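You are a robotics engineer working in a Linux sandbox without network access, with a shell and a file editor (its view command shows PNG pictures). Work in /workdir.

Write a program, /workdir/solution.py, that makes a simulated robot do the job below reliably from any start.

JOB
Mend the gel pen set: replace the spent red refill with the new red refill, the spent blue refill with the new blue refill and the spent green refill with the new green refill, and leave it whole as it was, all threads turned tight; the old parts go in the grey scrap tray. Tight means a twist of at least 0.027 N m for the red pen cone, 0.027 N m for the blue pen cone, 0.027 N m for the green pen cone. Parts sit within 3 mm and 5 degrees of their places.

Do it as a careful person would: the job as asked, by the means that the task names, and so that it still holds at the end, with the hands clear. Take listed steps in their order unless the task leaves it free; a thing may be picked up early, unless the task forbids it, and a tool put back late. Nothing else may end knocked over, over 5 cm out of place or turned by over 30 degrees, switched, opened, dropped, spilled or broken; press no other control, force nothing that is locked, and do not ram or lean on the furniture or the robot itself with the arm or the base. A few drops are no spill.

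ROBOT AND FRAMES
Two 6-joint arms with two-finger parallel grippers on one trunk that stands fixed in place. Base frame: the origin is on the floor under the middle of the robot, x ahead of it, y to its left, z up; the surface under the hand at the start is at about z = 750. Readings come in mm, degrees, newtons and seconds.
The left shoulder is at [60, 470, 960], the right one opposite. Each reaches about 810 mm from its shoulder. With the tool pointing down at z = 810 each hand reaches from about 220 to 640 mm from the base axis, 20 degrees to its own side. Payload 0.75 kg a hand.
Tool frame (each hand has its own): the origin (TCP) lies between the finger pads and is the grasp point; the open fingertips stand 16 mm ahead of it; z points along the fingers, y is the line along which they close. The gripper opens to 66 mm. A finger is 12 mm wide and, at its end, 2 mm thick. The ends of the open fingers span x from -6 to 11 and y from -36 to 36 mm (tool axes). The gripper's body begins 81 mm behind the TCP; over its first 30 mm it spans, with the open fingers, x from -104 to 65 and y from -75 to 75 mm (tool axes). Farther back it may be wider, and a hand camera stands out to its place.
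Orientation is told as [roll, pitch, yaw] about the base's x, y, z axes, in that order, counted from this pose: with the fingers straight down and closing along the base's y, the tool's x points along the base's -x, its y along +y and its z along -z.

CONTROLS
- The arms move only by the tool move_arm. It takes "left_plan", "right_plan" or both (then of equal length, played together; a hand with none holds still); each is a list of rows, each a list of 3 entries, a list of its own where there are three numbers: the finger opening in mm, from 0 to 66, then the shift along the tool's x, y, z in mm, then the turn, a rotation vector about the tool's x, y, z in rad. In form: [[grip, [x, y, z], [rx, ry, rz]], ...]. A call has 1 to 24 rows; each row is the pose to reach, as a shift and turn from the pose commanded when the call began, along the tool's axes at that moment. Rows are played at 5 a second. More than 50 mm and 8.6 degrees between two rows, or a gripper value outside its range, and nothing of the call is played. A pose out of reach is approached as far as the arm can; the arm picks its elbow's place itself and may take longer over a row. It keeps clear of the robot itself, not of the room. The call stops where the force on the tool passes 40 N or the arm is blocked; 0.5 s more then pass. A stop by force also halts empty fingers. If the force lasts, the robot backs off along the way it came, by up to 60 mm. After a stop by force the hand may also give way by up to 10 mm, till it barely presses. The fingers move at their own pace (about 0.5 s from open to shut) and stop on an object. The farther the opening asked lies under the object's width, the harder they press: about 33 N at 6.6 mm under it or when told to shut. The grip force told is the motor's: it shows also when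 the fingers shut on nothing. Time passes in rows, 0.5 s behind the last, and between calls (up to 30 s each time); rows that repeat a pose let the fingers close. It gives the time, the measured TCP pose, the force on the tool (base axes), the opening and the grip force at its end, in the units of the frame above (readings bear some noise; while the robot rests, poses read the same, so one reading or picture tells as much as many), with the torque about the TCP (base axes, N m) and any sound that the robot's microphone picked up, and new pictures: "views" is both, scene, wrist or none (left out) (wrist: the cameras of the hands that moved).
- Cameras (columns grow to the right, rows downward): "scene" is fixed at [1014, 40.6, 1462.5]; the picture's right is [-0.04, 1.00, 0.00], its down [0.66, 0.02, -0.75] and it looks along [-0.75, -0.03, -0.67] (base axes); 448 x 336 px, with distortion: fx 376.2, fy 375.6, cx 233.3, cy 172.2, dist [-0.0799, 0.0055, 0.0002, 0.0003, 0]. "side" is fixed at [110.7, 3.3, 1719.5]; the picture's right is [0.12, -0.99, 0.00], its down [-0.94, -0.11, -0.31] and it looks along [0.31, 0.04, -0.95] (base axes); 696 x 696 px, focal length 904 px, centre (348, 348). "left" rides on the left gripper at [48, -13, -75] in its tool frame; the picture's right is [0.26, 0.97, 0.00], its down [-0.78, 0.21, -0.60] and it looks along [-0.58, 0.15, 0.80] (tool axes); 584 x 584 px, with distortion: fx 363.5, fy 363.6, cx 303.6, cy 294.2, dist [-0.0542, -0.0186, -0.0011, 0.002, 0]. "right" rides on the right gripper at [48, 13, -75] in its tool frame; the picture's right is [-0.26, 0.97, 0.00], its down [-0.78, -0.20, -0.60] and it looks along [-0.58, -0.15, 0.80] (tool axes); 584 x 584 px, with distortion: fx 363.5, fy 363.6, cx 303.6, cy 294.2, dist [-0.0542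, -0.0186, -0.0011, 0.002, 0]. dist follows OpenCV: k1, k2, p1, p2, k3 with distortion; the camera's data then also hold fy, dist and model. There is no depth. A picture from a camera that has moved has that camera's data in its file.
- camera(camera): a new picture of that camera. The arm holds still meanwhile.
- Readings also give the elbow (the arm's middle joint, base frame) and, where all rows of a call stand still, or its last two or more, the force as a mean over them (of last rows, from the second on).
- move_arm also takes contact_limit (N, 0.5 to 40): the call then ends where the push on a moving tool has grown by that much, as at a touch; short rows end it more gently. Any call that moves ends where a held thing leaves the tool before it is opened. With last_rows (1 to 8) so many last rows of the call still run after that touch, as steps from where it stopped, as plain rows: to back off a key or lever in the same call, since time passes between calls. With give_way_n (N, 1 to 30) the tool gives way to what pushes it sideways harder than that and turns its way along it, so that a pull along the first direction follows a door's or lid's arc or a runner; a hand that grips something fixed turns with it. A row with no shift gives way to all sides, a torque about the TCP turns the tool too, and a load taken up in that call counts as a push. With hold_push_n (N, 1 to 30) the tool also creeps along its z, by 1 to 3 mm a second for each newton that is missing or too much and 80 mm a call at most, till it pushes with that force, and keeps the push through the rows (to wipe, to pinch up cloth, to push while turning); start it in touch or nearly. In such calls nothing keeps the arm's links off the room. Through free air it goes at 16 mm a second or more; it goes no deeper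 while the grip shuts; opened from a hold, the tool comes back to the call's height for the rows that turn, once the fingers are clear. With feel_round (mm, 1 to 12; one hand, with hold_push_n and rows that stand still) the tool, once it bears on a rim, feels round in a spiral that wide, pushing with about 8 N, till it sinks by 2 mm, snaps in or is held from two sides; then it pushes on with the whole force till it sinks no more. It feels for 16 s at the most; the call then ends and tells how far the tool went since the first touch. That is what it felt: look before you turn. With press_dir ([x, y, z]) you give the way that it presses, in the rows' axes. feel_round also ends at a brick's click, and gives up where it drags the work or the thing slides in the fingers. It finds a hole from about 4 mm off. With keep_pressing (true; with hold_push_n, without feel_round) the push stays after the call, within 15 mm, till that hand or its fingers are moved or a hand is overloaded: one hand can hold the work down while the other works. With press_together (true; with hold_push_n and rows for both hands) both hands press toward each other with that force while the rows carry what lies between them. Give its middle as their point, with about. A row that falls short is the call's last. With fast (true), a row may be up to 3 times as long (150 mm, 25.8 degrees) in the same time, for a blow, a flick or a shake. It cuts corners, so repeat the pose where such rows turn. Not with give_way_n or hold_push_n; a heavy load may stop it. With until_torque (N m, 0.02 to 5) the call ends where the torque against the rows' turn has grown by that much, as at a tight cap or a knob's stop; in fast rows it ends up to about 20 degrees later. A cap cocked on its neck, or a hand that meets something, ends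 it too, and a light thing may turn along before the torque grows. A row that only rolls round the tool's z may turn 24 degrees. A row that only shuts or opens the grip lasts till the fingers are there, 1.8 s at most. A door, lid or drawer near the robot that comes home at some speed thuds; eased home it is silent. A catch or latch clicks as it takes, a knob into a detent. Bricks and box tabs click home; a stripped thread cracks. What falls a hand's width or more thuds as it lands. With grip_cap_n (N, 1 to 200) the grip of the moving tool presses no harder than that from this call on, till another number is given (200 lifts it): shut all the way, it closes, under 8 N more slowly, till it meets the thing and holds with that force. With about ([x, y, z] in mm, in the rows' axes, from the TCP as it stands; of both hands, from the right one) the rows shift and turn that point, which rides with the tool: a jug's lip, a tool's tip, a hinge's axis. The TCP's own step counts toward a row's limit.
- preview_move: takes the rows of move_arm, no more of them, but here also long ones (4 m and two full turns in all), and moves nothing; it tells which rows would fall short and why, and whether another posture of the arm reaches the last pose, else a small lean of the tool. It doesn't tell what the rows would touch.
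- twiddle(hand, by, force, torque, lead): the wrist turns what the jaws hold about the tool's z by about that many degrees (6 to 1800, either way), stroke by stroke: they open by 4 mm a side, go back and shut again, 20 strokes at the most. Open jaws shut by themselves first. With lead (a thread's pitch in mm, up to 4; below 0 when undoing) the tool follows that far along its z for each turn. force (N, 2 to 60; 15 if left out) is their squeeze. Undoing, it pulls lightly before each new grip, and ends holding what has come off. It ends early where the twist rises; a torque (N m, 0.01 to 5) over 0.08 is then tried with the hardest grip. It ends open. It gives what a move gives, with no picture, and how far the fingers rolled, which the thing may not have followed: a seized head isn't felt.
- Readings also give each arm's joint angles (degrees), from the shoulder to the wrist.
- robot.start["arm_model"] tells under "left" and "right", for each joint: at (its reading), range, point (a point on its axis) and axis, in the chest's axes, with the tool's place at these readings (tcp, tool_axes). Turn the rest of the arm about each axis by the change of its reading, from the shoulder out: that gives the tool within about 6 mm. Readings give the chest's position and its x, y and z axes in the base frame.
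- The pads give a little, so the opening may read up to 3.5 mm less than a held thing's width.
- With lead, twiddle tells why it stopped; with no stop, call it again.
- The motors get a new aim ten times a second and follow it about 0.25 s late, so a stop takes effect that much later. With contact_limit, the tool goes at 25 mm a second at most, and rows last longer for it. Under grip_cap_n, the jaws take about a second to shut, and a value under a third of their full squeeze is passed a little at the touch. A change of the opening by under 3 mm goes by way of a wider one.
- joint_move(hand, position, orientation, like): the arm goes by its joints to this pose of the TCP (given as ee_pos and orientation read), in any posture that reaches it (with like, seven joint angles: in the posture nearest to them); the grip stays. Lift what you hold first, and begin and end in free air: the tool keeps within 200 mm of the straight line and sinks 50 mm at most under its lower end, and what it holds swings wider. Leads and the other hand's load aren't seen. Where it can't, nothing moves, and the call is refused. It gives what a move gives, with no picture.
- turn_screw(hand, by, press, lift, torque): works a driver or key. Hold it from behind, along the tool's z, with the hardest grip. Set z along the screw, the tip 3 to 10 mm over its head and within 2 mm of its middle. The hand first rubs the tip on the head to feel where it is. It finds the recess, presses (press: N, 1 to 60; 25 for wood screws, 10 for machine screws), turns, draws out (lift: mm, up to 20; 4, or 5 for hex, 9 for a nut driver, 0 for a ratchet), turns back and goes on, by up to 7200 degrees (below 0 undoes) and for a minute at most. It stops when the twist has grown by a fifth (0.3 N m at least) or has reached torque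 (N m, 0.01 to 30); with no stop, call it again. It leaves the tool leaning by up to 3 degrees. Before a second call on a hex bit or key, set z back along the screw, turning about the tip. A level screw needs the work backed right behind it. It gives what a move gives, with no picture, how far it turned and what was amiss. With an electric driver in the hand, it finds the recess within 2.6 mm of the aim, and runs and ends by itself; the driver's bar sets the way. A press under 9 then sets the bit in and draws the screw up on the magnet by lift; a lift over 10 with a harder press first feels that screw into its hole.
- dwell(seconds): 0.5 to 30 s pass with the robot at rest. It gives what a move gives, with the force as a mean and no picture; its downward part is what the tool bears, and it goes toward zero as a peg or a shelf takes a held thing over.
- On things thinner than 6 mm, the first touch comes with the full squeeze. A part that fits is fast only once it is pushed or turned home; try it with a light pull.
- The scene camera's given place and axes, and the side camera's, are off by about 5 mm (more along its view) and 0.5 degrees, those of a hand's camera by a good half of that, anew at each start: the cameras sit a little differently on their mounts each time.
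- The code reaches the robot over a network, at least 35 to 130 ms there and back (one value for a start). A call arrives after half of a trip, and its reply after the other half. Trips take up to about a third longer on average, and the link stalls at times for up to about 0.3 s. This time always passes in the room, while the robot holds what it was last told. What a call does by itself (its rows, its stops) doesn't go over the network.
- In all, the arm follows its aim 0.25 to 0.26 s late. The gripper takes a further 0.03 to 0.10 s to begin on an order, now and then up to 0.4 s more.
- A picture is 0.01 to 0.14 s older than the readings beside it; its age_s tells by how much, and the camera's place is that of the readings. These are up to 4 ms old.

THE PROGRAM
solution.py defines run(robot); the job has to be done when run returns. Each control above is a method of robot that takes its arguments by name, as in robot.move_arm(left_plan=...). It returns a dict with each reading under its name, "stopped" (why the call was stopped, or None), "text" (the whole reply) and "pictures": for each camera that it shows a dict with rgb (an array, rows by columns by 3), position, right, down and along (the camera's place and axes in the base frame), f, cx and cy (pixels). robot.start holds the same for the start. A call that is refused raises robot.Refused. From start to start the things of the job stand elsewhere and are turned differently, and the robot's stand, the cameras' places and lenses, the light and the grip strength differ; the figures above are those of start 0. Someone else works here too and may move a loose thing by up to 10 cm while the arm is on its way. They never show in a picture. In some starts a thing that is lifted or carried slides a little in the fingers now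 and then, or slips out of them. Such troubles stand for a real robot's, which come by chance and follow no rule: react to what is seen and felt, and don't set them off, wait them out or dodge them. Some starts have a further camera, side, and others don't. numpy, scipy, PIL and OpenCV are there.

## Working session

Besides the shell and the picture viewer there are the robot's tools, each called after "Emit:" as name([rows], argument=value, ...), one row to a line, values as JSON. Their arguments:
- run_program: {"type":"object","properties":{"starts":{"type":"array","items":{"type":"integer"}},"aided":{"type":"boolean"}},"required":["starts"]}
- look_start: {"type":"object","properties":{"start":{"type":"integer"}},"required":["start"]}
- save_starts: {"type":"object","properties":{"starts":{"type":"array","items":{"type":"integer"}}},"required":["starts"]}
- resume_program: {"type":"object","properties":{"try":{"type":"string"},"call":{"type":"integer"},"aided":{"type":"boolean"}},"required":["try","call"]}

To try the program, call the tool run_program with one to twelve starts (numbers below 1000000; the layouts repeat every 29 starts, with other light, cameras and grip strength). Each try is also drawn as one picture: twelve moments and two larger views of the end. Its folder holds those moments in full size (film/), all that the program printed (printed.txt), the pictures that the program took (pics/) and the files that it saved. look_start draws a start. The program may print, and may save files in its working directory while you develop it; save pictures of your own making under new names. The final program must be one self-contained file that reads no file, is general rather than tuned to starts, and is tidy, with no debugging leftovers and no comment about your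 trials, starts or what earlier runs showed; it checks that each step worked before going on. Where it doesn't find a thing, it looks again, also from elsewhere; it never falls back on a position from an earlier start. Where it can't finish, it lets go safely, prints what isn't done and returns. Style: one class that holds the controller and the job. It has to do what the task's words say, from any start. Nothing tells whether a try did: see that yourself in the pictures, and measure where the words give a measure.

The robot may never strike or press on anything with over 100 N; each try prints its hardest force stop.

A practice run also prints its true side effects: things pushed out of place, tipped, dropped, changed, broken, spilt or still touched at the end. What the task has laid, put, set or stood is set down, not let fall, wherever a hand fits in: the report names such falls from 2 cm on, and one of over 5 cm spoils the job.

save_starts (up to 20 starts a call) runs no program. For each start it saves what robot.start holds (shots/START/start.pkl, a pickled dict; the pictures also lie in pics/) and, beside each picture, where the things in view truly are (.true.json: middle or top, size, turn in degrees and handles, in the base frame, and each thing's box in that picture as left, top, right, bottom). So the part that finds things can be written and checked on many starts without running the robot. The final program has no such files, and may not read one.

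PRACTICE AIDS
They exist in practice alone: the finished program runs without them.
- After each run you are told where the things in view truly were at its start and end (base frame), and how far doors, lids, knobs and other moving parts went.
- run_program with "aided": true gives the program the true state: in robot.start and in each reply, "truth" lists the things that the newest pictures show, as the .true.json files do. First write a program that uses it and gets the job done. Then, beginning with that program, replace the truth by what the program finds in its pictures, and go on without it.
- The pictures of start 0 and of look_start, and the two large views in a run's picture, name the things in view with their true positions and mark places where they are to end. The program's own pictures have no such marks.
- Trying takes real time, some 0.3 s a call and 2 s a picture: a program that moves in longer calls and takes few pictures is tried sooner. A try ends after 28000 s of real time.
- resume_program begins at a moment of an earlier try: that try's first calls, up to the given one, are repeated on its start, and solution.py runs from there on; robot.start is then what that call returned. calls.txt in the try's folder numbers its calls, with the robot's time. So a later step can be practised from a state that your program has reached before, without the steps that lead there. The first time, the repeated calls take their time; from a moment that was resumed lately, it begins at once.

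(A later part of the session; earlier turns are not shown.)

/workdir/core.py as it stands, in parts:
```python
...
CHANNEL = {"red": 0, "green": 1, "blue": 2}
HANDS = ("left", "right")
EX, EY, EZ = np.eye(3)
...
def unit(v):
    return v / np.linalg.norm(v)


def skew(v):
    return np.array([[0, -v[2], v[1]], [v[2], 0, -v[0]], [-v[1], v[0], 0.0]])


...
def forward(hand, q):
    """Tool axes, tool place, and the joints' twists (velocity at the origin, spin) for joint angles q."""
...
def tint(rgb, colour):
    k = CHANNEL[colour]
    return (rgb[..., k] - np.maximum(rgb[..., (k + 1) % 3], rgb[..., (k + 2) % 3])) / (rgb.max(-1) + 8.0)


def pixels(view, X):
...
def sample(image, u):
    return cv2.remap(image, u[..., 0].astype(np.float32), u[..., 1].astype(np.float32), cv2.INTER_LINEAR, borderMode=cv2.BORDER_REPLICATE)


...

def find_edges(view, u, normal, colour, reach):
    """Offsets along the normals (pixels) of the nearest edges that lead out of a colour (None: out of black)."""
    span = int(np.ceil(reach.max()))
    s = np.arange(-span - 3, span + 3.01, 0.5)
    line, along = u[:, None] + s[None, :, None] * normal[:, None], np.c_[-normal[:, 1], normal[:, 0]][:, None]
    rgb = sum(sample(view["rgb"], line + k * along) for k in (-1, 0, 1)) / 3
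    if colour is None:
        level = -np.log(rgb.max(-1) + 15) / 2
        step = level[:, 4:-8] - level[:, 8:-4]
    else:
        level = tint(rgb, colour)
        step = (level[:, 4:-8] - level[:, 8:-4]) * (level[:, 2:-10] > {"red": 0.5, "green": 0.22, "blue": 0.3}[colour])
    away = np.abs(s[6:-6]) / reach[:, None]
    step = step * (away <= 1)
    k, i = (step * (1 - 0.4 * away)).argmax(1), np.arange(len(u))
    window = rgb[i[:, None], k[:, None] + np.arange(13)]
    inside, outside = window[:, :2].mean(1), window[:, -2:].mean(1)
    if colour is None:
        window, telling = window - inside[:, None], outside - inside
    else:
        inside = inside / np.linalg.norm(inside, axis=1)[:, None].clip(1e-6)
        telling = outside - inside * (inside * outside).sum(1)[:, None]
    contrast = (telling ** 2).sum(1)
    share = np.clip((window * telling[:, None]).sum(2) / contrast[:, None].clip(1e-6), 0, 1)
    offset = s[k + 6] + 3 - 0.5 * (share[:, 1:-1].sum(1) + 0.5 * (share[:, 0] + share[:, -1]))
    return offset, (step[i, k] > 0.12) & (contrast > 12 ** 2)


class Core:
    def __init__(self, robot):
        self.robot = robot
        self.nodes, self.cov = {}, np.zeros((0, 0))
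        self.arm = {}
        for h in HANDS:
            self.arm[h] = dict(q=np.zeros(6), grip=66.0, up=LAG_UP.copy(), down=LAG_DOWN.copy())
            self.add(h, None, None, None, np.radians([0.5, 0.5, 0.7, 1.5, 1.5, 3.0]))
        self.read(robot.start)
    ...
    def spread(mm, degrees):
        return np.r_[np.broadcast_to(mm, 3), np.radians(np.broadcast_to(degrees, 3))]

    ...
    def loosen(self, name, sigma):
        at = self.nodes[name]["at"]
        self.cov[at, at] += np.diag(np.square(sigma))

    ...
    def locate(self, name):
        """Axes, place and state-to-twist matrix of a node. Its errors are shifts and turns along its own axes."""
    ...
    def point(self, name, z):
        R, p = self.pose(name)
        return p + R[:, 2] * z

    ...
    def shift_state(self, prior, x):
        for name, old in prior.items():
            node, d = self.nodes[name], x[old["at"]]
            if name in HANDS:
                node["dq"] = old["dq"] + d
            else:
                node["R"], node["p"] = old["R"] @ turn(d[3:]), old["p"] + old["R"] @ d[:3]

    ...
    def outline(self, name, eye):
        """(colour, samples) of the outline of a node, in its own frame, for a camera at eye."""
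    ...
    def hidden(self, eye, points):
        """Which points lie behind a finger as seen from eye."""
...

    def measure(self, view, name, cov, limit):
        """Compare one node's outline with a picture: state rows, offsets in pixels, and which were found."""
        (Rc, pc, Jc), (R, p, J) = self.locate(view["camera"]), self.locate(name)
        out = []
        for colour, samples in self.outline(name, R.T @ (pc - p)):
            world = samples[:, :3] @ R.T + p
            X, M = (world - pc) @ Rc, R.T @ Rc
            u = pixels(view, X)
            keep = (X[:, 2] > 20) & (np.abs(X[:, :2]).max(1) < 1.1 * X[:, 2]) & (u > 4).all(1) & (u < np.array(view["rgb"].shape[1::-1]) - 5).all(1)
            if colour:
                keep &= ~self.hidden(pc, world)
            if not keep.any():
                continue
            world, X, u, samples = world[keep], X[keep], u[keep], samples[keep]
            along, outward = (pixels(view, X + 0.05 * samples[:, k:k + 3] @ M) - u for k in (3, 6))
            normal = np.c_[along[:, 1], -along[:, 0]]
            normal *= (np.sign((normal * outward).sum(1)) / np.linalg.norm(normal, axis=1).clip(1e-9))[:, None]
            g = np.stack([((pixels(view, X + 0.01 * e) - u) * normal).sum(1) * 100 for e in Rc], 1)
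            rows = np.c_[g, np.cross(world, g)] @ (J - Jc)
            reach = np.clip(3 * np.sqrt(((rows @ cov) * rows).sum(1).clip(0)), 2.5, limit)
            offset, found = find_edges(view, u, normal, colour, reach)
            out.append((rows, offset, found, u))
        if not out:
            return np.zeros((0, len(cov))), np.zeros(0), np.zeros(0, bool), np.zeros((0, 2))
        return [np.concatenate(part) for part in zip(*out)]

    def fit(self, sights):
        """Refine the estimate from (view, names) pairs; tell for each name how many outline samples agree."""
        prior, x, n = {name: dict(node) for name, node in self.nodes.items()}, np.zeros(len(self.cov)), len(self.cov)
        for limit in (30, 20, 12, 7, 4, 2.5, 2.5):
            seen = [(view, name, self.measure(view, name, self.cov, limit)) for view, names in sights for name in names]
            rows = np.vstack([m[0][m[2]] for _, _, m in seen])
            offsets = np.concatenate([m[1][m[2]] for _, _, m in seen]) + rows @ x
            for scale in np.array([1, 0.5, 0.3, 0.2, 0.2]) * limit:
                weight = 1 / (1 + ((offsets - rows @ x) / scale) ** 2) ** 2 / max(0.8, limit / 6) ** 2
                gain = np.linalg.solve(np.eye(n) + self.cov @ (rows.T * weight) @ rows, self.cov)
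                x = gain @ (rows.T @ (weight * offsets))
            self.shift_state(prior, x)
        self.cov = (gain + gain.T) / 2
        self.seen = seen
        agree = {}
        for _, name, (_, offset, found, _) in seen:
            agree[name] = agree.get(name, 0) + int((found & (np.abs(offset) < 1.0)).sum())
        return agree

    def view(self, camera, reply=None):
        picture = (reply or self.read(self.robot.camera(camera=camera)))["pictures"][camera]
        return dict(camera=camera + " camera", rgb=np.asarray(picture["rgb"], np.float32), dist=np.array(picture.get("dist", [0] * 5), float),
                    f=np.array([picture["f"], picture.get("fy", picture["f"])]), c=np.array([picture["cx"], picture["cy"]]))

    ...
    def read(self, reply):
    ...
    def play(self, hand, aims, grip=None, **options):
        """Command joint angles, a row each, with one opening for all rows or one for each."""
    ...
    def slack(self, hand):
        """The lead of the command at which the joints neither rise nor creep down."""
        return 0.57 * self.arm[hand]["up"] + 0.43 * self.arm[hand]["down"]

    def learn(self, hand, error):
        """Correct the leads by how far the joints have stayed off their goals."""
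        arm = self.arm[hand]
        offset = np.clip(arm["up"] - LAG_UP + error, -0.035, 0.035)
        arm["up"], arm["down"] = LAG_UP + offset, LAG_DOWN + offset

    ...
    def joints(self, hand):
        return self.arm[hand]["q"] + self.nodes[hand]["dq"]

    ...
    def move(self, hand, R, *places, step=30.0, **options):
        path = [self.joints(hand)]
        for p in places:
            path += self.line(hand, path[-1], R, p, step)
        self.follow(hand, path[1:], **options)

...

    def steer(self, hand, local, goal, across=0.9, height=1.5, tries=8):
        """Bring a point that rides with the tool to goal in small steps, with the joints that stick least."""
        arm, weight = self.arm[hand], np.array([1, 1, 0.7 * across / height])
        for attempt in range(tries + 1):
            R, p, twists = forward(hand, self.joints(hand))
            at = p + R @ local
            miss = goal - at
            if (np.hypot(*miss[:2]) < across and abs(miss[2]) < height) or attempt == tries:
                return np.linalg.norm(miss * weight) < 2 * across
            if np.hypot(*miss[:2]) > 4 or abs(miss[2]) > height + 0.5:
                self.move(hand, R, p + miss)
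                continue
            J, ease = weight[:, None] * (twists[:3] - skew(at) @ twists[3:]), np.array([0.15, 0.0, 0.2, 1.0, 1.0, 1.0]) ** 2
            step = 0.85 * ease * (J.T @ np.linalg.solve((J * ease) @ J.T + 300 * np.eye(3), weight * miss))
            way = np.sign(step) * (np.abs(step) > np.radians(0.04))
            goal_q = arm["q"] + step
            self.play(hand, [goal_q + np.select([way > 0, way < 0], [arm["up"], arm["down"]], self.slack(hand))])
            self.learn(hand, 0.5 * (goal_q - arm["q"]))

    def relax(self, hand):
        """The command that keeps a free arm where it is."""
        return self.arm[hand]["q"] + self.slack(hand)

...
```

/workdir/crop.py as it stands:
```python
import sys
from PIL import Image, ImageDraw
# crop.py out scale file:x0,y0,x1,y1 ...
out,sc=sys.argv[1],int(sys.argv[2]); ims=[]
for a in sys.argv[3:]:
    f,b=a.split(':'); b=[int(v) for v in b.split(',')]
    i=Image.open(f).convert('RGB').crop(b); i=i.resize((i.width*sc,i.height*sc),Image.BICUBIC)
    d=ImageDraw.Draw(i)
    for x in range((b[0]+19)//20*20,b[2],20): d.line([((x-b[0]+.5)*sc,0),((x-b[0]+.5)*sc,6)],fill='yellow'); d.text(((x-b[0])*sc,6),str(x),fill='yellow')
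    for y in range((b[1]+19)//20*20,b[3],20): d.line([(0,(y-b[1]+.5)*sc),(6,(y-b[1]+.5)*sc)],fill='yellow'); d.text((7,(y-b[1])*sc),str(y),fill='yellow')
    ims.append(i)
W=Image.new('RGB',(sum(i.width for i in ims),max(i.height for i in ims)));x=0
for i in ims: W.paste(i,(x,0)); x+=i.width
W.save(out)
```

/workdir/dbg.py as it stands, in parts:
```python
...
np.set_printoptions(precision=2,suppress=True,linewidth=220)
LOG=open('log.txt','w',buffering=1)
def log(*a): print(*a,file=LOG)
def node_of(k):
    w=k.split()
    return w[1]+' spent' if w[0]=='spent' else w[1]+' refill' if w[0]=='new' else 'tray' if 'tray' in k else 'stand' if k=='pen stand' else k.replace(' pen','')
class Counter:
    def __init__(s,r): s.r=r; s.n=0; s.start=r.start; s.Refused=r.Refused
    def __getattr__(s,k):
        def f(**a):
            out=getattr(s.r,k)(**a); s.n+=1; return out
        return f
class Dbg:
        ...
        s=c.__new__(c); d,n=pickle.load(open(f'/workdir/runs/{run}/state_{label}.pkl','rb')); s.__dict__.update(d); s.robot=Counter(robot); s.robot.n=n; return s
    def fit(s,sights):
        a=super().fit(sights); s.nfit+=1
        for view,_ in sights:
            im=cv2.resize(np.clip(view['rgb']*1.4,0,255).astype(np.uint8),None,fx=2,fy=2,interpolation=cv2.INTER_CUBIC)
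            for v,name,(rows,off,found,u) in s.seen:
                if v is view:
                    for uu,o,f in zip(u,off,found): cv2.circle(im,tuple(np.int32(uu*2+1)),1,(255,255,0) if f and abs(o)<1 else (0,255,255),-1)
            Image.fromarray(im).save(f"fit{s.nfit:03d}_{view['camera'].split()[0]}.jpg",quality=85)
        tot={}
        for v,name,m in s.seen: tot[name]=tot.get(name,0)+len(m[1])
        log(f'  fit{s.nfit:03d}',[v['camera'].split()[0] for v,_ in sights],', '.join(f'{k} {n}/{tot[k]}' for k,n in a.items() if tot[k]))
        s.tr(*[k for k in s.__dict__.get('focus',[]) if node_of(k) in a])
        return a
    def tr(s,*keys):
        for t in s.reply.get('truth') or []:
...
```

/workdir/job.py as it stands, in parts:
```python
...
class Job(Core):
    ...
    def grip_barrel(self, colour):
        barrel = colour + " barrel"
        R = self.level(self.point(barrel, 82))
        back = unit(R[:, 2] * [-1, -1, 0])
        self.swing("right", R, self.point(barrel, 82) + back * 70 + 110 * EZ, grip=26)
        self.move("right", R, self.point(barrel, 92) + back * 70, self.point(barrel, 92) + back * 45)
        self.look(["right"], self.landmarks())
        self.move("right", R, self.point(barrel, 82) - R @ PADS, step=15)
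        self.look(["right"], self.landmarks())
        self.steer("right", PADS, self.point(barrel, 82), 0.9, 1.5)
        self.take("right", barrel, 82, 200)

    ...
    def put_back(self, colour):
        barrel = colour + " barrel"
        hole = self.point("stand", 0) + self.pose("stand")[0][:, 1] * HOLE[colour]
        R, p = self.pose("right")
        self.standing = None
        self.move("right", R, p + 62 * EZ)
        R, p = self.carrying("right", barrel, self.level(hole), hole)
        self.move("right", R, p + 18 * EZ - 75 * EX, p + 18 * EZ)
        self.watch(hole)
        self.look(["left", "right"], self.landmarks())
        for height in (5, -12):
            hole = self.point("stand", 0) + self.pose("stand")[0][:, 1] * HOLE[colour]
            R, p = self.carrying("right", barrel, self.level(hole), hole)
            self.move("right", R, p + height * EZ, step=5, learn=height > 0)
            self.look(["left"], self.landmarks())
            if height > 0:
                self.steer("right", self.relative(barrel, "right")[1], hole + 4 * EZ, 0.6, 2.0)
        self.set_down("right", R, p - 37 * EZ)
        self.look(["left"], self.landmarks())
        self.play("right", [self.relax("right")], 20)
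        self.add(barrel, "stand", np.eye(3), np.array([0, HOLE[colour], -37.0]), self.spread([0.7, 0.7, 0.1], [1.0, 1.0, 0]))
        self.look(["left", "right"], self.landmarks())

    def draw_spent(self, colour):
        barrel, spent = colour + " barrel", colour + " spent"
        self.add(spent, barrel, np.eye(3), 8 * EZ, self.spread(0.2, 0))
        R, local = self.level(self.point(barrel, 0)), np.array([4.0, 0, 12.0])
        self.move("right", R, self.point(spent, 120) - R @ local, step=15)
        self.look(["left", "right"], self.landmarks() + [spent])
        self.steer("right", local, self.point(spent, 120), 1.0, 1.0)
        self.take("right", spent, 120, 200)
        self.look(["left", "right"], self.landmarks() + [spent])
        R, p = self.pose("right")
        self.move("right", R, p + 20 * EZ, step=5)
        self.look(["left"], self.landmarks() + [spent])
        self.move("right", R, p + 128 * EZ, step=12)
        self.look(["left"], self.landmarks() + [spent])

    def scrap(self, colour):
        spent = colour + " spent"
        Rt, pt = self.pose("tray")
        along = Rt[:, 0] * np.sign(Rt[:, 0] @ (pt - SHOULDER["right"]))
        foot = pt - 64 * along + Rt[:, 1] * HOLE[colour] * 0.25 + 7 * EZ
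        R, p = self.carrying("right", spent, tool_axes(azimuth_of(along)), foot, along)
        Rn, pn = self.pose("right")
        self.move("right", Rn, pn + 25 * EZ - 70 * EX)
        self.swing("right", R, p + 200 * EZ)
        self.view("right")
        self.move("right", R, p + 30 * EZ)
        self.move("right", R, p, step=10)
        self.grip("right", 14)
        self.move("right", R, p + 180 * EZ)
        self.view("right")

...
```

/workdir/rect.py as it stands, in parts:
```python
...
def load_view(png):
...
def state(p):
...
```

View /workdir/m.png

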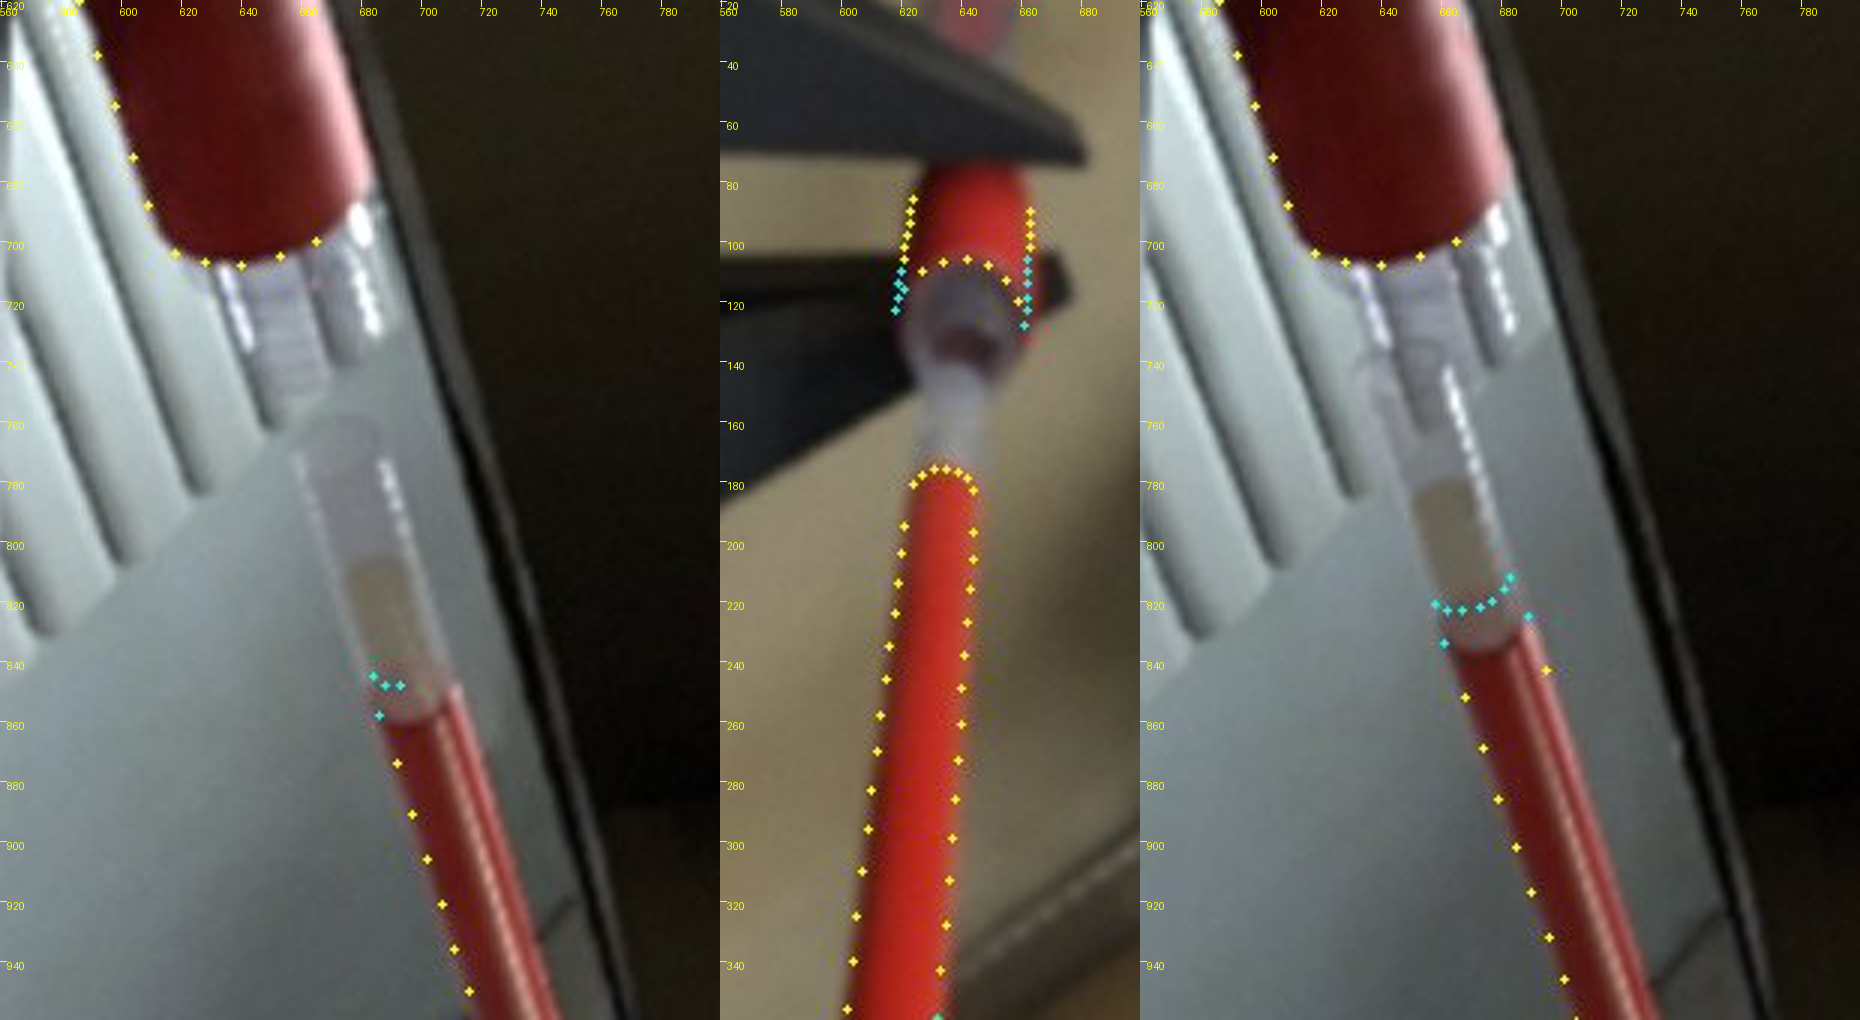

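```bash
cd /workdir; python3 - <<'EOF'
s=open('core.py').read()
a=s.index('def find_edges('); b=s.index('class Core:')
s=s[:a]+'''def find_edges(view, u, normal, colour, reach):
    """Offsets along the normals (pixels) of the nearest edges that lead out of a colour (None: out of black)."""
    span = int(np.ceil(reach.max()))
    s = np.arange(-span - 3, span + 8.01, 0.5)
    line, along = u[:, None] + s[None, :, None] * normal[:, None], np.c_[-normal[:, 1], normal[:, 0]][:, None]
    rgb = sum(sample(view["rgb"], line + k * along) for k in (-1, 0, 1)) / 3
    level = -np.log(rgb.max(-1) + 15) / 2 if colour is None else tint(rgb, colour)
    step = level[:, 4:-18] - level[:, 8:-14]
    if colour:
        step = step * (level[:, 2:-20] > VIVID[colour])
    away = np.abs(s[6:-16]) / reach[:, None]
    step = step * (away <= 1)
    k, i = (step * (1 - 0.4 * away)).argmax(1), np.arange(len(u))
    strong = step[i, k] > 0.12
    if colour:
        beyond = level[i[:, None], k[:, None] + np.arange(9, 19)] - level[i, k + 22][:, None]
        sheen = np.cumprod(beyond > 0.13, 1).sum(1) * (rgb[i, k + 9].max(1) > 1.1 * rgb[i, k + 2].max(1))
        k = k + np.where(sheen > 0, np.minimum(sheen + 2, 10), 0)
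    window = rgb[i[:, None], k[:, None] + np.arange(13)]
    inside, outside = window[:, :2].mean(1), window[:, -2:].mean(1)
    if colour is None:
        window, telling = window - inside[:, None], outside - inside
    else:
        inside = inside / np.linalg.norm(inside, axis=1)[:, None].clip(1e-6)
        telling = outside - inside * (inside * outside).sum(1)[:, None]
    contrast = (telling ** 2).sum(1)
    share = np.clip((window * telling[:, None]).sum(2) / contrast[:, None].clip(1e-6), 0, 1)
    offset = s[k + 6] + 3 - 0.5 * (share[:, 1:-1].sum(1) + 0.5 * (share[:, 0] + share[:, -1]))
    if colour:
        offset = np.where(sheen > 0, s[k + 6] + 0.25, offset)
    return offset, strong & ((contrast > 12 ** 2) | (colour is not None and sheen > 0))


'''+s[b:]
s=s.replace('''    k = CHANNEL[colour]
    return (rgb[..., k] - np.maximum(rgb[..., (k + 1) % 3], rgb[..., (k + 2) % 3])) / (rgb.max(-1) + 8.0)
''','''    """How purely pixels show a colour; the orange of wood does not count as red."""
    k = CHANNEL[colour]
    excess = rgb[..., k] - np.maximum(rgb[..., (k + 1) % 3], rgb[..., (k + 2) % 3])
    if colour == "red":
        excess = np.maximum(excess - np.maximum(rgb[..., 1] - rgb[..., 2], 0), np.minimum(excess, 0))
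    return np.maximum(excess, 0) / (rgb.max(-1) + 8.0)
''')
s=s.replace('HANDS = (','VIVID = {"red": 0.35, "green": 0.22, "blue": 0.3}\nHANDS = (',1)
a=s.index('    def measure('); b=s.index('    def view(')
s=s[:a]+'''    def measure(self, view, name, limit):
        """Compare one node's outline with a picture: state rows, offsets in pixels, which were found, normals, pixels."""
        (Rc, pc, Jc), (R, p, J) = self.locate(view["camera"]), self.locate(name)
        out = [(np.zeros((0, len(self.cov))), np.zeros(0), np.zeros(0, bool), np.zeros((0, 2)), np.zeros((0, 2)))]
        for colour, samples in self.outline(name, R.T @ (pc - p)):
            world = samples[:, :3] @ R.T + p
            X, M = (world - pc) @ Rc, R.T @ Rc
            u = pixels(view, X)
            keep = (X[:, 2] > 20) & (np.abs(X[:, :2]).max(1) < 1.1 * X[:, 2]) & (u > 4).all(1) & (u < np.array(view["rgb"].shape[1::-1]) - 5).all(1)
            if colour:
                keep &= ~self.hidden(pc, world)
            if not keep.any():
                continue
            world, X, u, samples = world[keep], X[keep], u[keep], samples[keep]
            along, outward = (pixels(view, X + 0.05 * samples[:, k:k + 3] @ M) - u for k in (3, 6))
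            normal = np.c_[along[:, 1], -along[:, 0]]
            normal *= (np.sign((normal * outward).sum(1)) / np.linalg.norm(normal, axis=1).clip(1e-9))[:, None]
            g = np.stack([((pixels(view, X + 0.01 * e) - u) * normal).sum(1) * 100 for e in Rc], 1)
            rows = np.c_[g, np.cross(world, g)] @ (J - Jc)
            reach = np.minimum(3 * np.sqrt(((rows @ self.cov) * rows).sum(1).clip(0)) + 3, limit)
            out.append((rows, *find_edges(view, u, normal, colour, reach), normal, u))
        return [np.concatenate(part) for part in zip(*out)]

    def fit(self, sights):
        """Refine the estimate from (view, names) pairs; tell for each view and name how many outline samples agree.

        Each outline may also seem a little swollen and shifted in its picture."""
        prior, n = {name: dict(node) for name, node in self.nodes.items()}, len(self.cov)
        pairs = [(view, name) for view, names in sights for name in names]
        cov = np.diag(np.r_[np.zeros(n), np.tile([0.5, 0.25, 0.25], len(pairs)) ** 2])
        cov[:n, :n], x = self.cov, np.zeros(len(cov))
        for limit in (30, 20, 12, 7, 4, 3, 3):
            seen, blocks = [self.measure(view, name, limit) for view, name in pairs], []
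            for k, (rows, offset, found, normal, _) in enumerate(seen):
                blocks.append(np.c_[rows, np.zeros((len(rows), 3 * len(pairs))), offset + rows @ x[:n]])
                blocks[k][:, n + 3 * k:n + 3 * k + 3] = np.c_[np.ones(len(rows)), normal]
                blocks[k] = blocks[k][found]
            rows, offsets = np.vstack(blocks)[:, :-1], np.vstack(blocks)[:, -1]
            used = np.abs(rows).sum(0) > 0
            rows = rows[:, used]
            for scale in np.array([1, 0.5, 0.3, 0.25]) * limit:
                weight = 1 / (1 + ((offsets - rows @ x[used]) / scale) ** 2) ** 2 / max(0.7, limit / 6) ** 2
                information = (rows.T * weight) @ rows
                gain = cov[:, used] @ np.linalg.inv(np.eye(used.sum()) + information @ cov[np.ix_(used, used)])
                x = gain @ (rows.T @ (weight * offsets))
            self.shift_state(prior, x)
        cov = (cov - gain @ information @ cov[used])[:n, :n]
        self.cov = (cov + cov.T) / 2
        self.seen = [(view, name, m, x[n + 3 * k]) for k, ((view, name), m) in enumerate(zip(pairs, seen))]
        agree = {}
        for (_, name), block in zip(pairs, blocks):
            agree[name] = agree.get(name, 0) + int((np.abs(block[:, -1] - block[:, :-1] @ x) < 1.0).sum())
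        return agree

'''+s[b:]
a=s.index('    def steer('); b=s.index('    def relax(')
s=s[:a]+'''    def steer(self, hand, local, goal, tolerance=(0.9, 0.9, 1.5), tries=8):
        """Bring a point that rides with the tool to goal in small steps, with the joints that stick least.

        The tolerances lie along the pads, across them, and upward."""
        arm, tolerance = self.arm[hand], np.array(tolerance)
        for attempt in range(tries + 1):
            R, p, twists = forward(hand, self.joints(hand))
            at, across = p + R @ local, unit(R[:, 1] * [1, 1, 0])
            axes = np.array([np.cross(across, EZ), across, EZ])
            miss = axes @ (goal - at)
            if (np.abs(miss) < tolerance).all() or attempt == tries:
                return (np.abs(miss) < 2 * tolerance).all()
            if np.hypot(*miss[:2]) > 4 or abs(miss[2]) > tolerance[2] + 0.5:
                self.move(hand, R, p + goal - at)
                continue
            J = axes @ (twists[:3] - skew(at) @ twists[3:]) / tolerance[:, None]
            ease = np.array([0.15, 0.0, 0.2, 1.0, 1.0, 20.0 if abs(miss[1]) < 1.5 and abs(local[0]) > 15 else 1.0]) ** 2
            wanted = miss / tolerance * (np.abs(miss) > 0.7 * tolerance)
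            step = 0.9 * ease * (J.T @ np.linalg.solve((J * ease) @ J.T + np.diag([300, 300, 3000]), wanted))
            way = np.sign(step) * (np.linalg.norm(J * step, axis=0) > 0.25)
            goal_q = arm["q"] + step * np.abs(way)
            self.play(hand, [goal_q + np.select([way > 0, way < 0], [arm["up"], arm["down"]], self.slack(hand))])
            self.learn(hand, 0.6 * (goal_q - arm["q"]))

'''+s[b:]
open('core.py','w').write(s)
j=open('job.py').read()
j=j.replace('82), 0.9, 1.5)','82), (1.5, 0.9, 1.5))').replace('4 * EZ, 0.6, 2.0)','4 * EZ, (0.7, 0.7, 2.0))').replace('120), 1.0, 1.0)','120), (1.5, 1.0, 1.0))').replace('0.25 + 7 * EZ','0.25 + 12 * EZ')
open('job.py','w').write(j)
d=open('dbg.py').read()
a=d.index('    def fit('); b=d.index('    def tr(')
d=d[:a]+'''    def fit(s,sights):
        s.nfit+=1
        if SAVE: pickle.dump(({k:v for k,v in s.__dict__.items() if k not in('robot','seen','reply')},[({**v,'rgb':v['rgb'].astype(np.uint8)},n) for v,n in sights],s.reply.get('truth')),open(f'fit{s.nfit:03d}.pkl','wb'))
        a=super().fit(sights)
        for view,_ in sights: overlay(s,view).save(f"fit{s.nfit:03d}_{view['camera'].split()[0]}.jpg",quality=85)
        log(f'  fit{s.nfit:03d}',summary(s))
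        s.tr(*[k for k in s.__dict__.get('focus',[]) if node_of(k) in a])
        return a
'''+d[b:]
d=d.replace('class Counter:','''SAVE=True
def overlay(s,view):
    im=cv2.resize(np.clip(view['rgb']*1.4,0,255).astype(np.uint8),None,fx=2,fy=2,interpolation=cv2.INTER_CUBIC)
    for v,name,(rows,off,found,nrm,u),dil in s.seen:
        if v is view:
            for uu,o,f,n in zip(u,off,found,nrm):
                cv2.circle(im,tuple(np.int32(uu*2+1)),1,(255,255,0) if f and abs(o-dil)<1 else (0,255,255),-1)
                if f and abs(o-dil)>=1: cv2.circle(im,tuple(np.int32((uu+o*n)*2+1)),1,(255,0,255),-1)
    return Image.fromarray(im)
def summary(s):
    return ' '.join(f"{v['camera'][0].upper()}:{name[0]+name.split()[-1][:4] if ' ' in name else name[:4]} {int((m[2]&(abs(m[1]-dil)<1)).sum())}/{len(m[1])}" for v,name,m,dil in s.seen if len(m[1])>3)
class Counter:''')
d=d.replace("LOG=open('log.txt','w',buffering=1)","LOG=open('log.txt','w',buffering=1) if '/runs/' in __import__('os').getcwd() else sys.stdout")
open('dbg.py','w').write(d)
EOF
cat > t.py <<'EOF'
from rect import *
from dbg import overlay,summary
import time
D='runs/021_start1/'
s=state(D+'state_over.pkl'); N=['red refill','red barrel']
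s.loosen(N[0],s.spread(1.5,[1,1,0])); s.loosen('left',np.radians([.3]*6))
V=[load_view(D+f'pics/{f}.png') for f in ('189_left','190_right')]
for k in range(3):
    t=time.process_time(); a=s.fit([(v,N) for v in V]); print(a,summary(s),[round(x[3],2) for x in s.seen],s.point(N[0],64),s.point(N[1],60.5),time.process_time()-t)
    s.loosen('left',np.radians([.1]*6))
for v in V: overlay(s,v).save('o_'+v['camera'][:1]+'.png')
EOF
python3 t.py; python3 crop.py m.png 3 o_r.png:560,520,800,960 o_l.png:560,20,700,360
```

```text
{'red refill': 64, 'red barrel': 35} L:rrefi 43/47 L:rbarr 15/27 R:rrefi 21/25 R:rbarr 20/21 [np.float64(0.03), np.float64(0.35), np.float64(0.01), np.float64(0.02)] [330.86  69.51 949.57] [332.3   71.5  819.48] 0.06038125000000005
{'red refill': 63, 'red barrel': 36} L:rrefi 43/48 L:rbarr 16/27 R:rrefi 20/25 R:rbarr 20/21 [np.float64(0.01), np.float64(0.25), np.float64(0.02), np.float64(0.02)] [330.61  69.56 949.38] [332.25  71.59 819.48] 0.04060326699999994
{'red refill': 63, 'red barrel': 35} L:rrefi 43/48 L:rbarr 14/27 R:rrefi 20/25 R:rbarr 20/21 [np.float64(-0.0), np.float64(0.18), np.float64(0.02), np.float64(0.01)] [330.38  69.6  949.23] [332.21  71.66 819.48] 0.04109477699999997
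```

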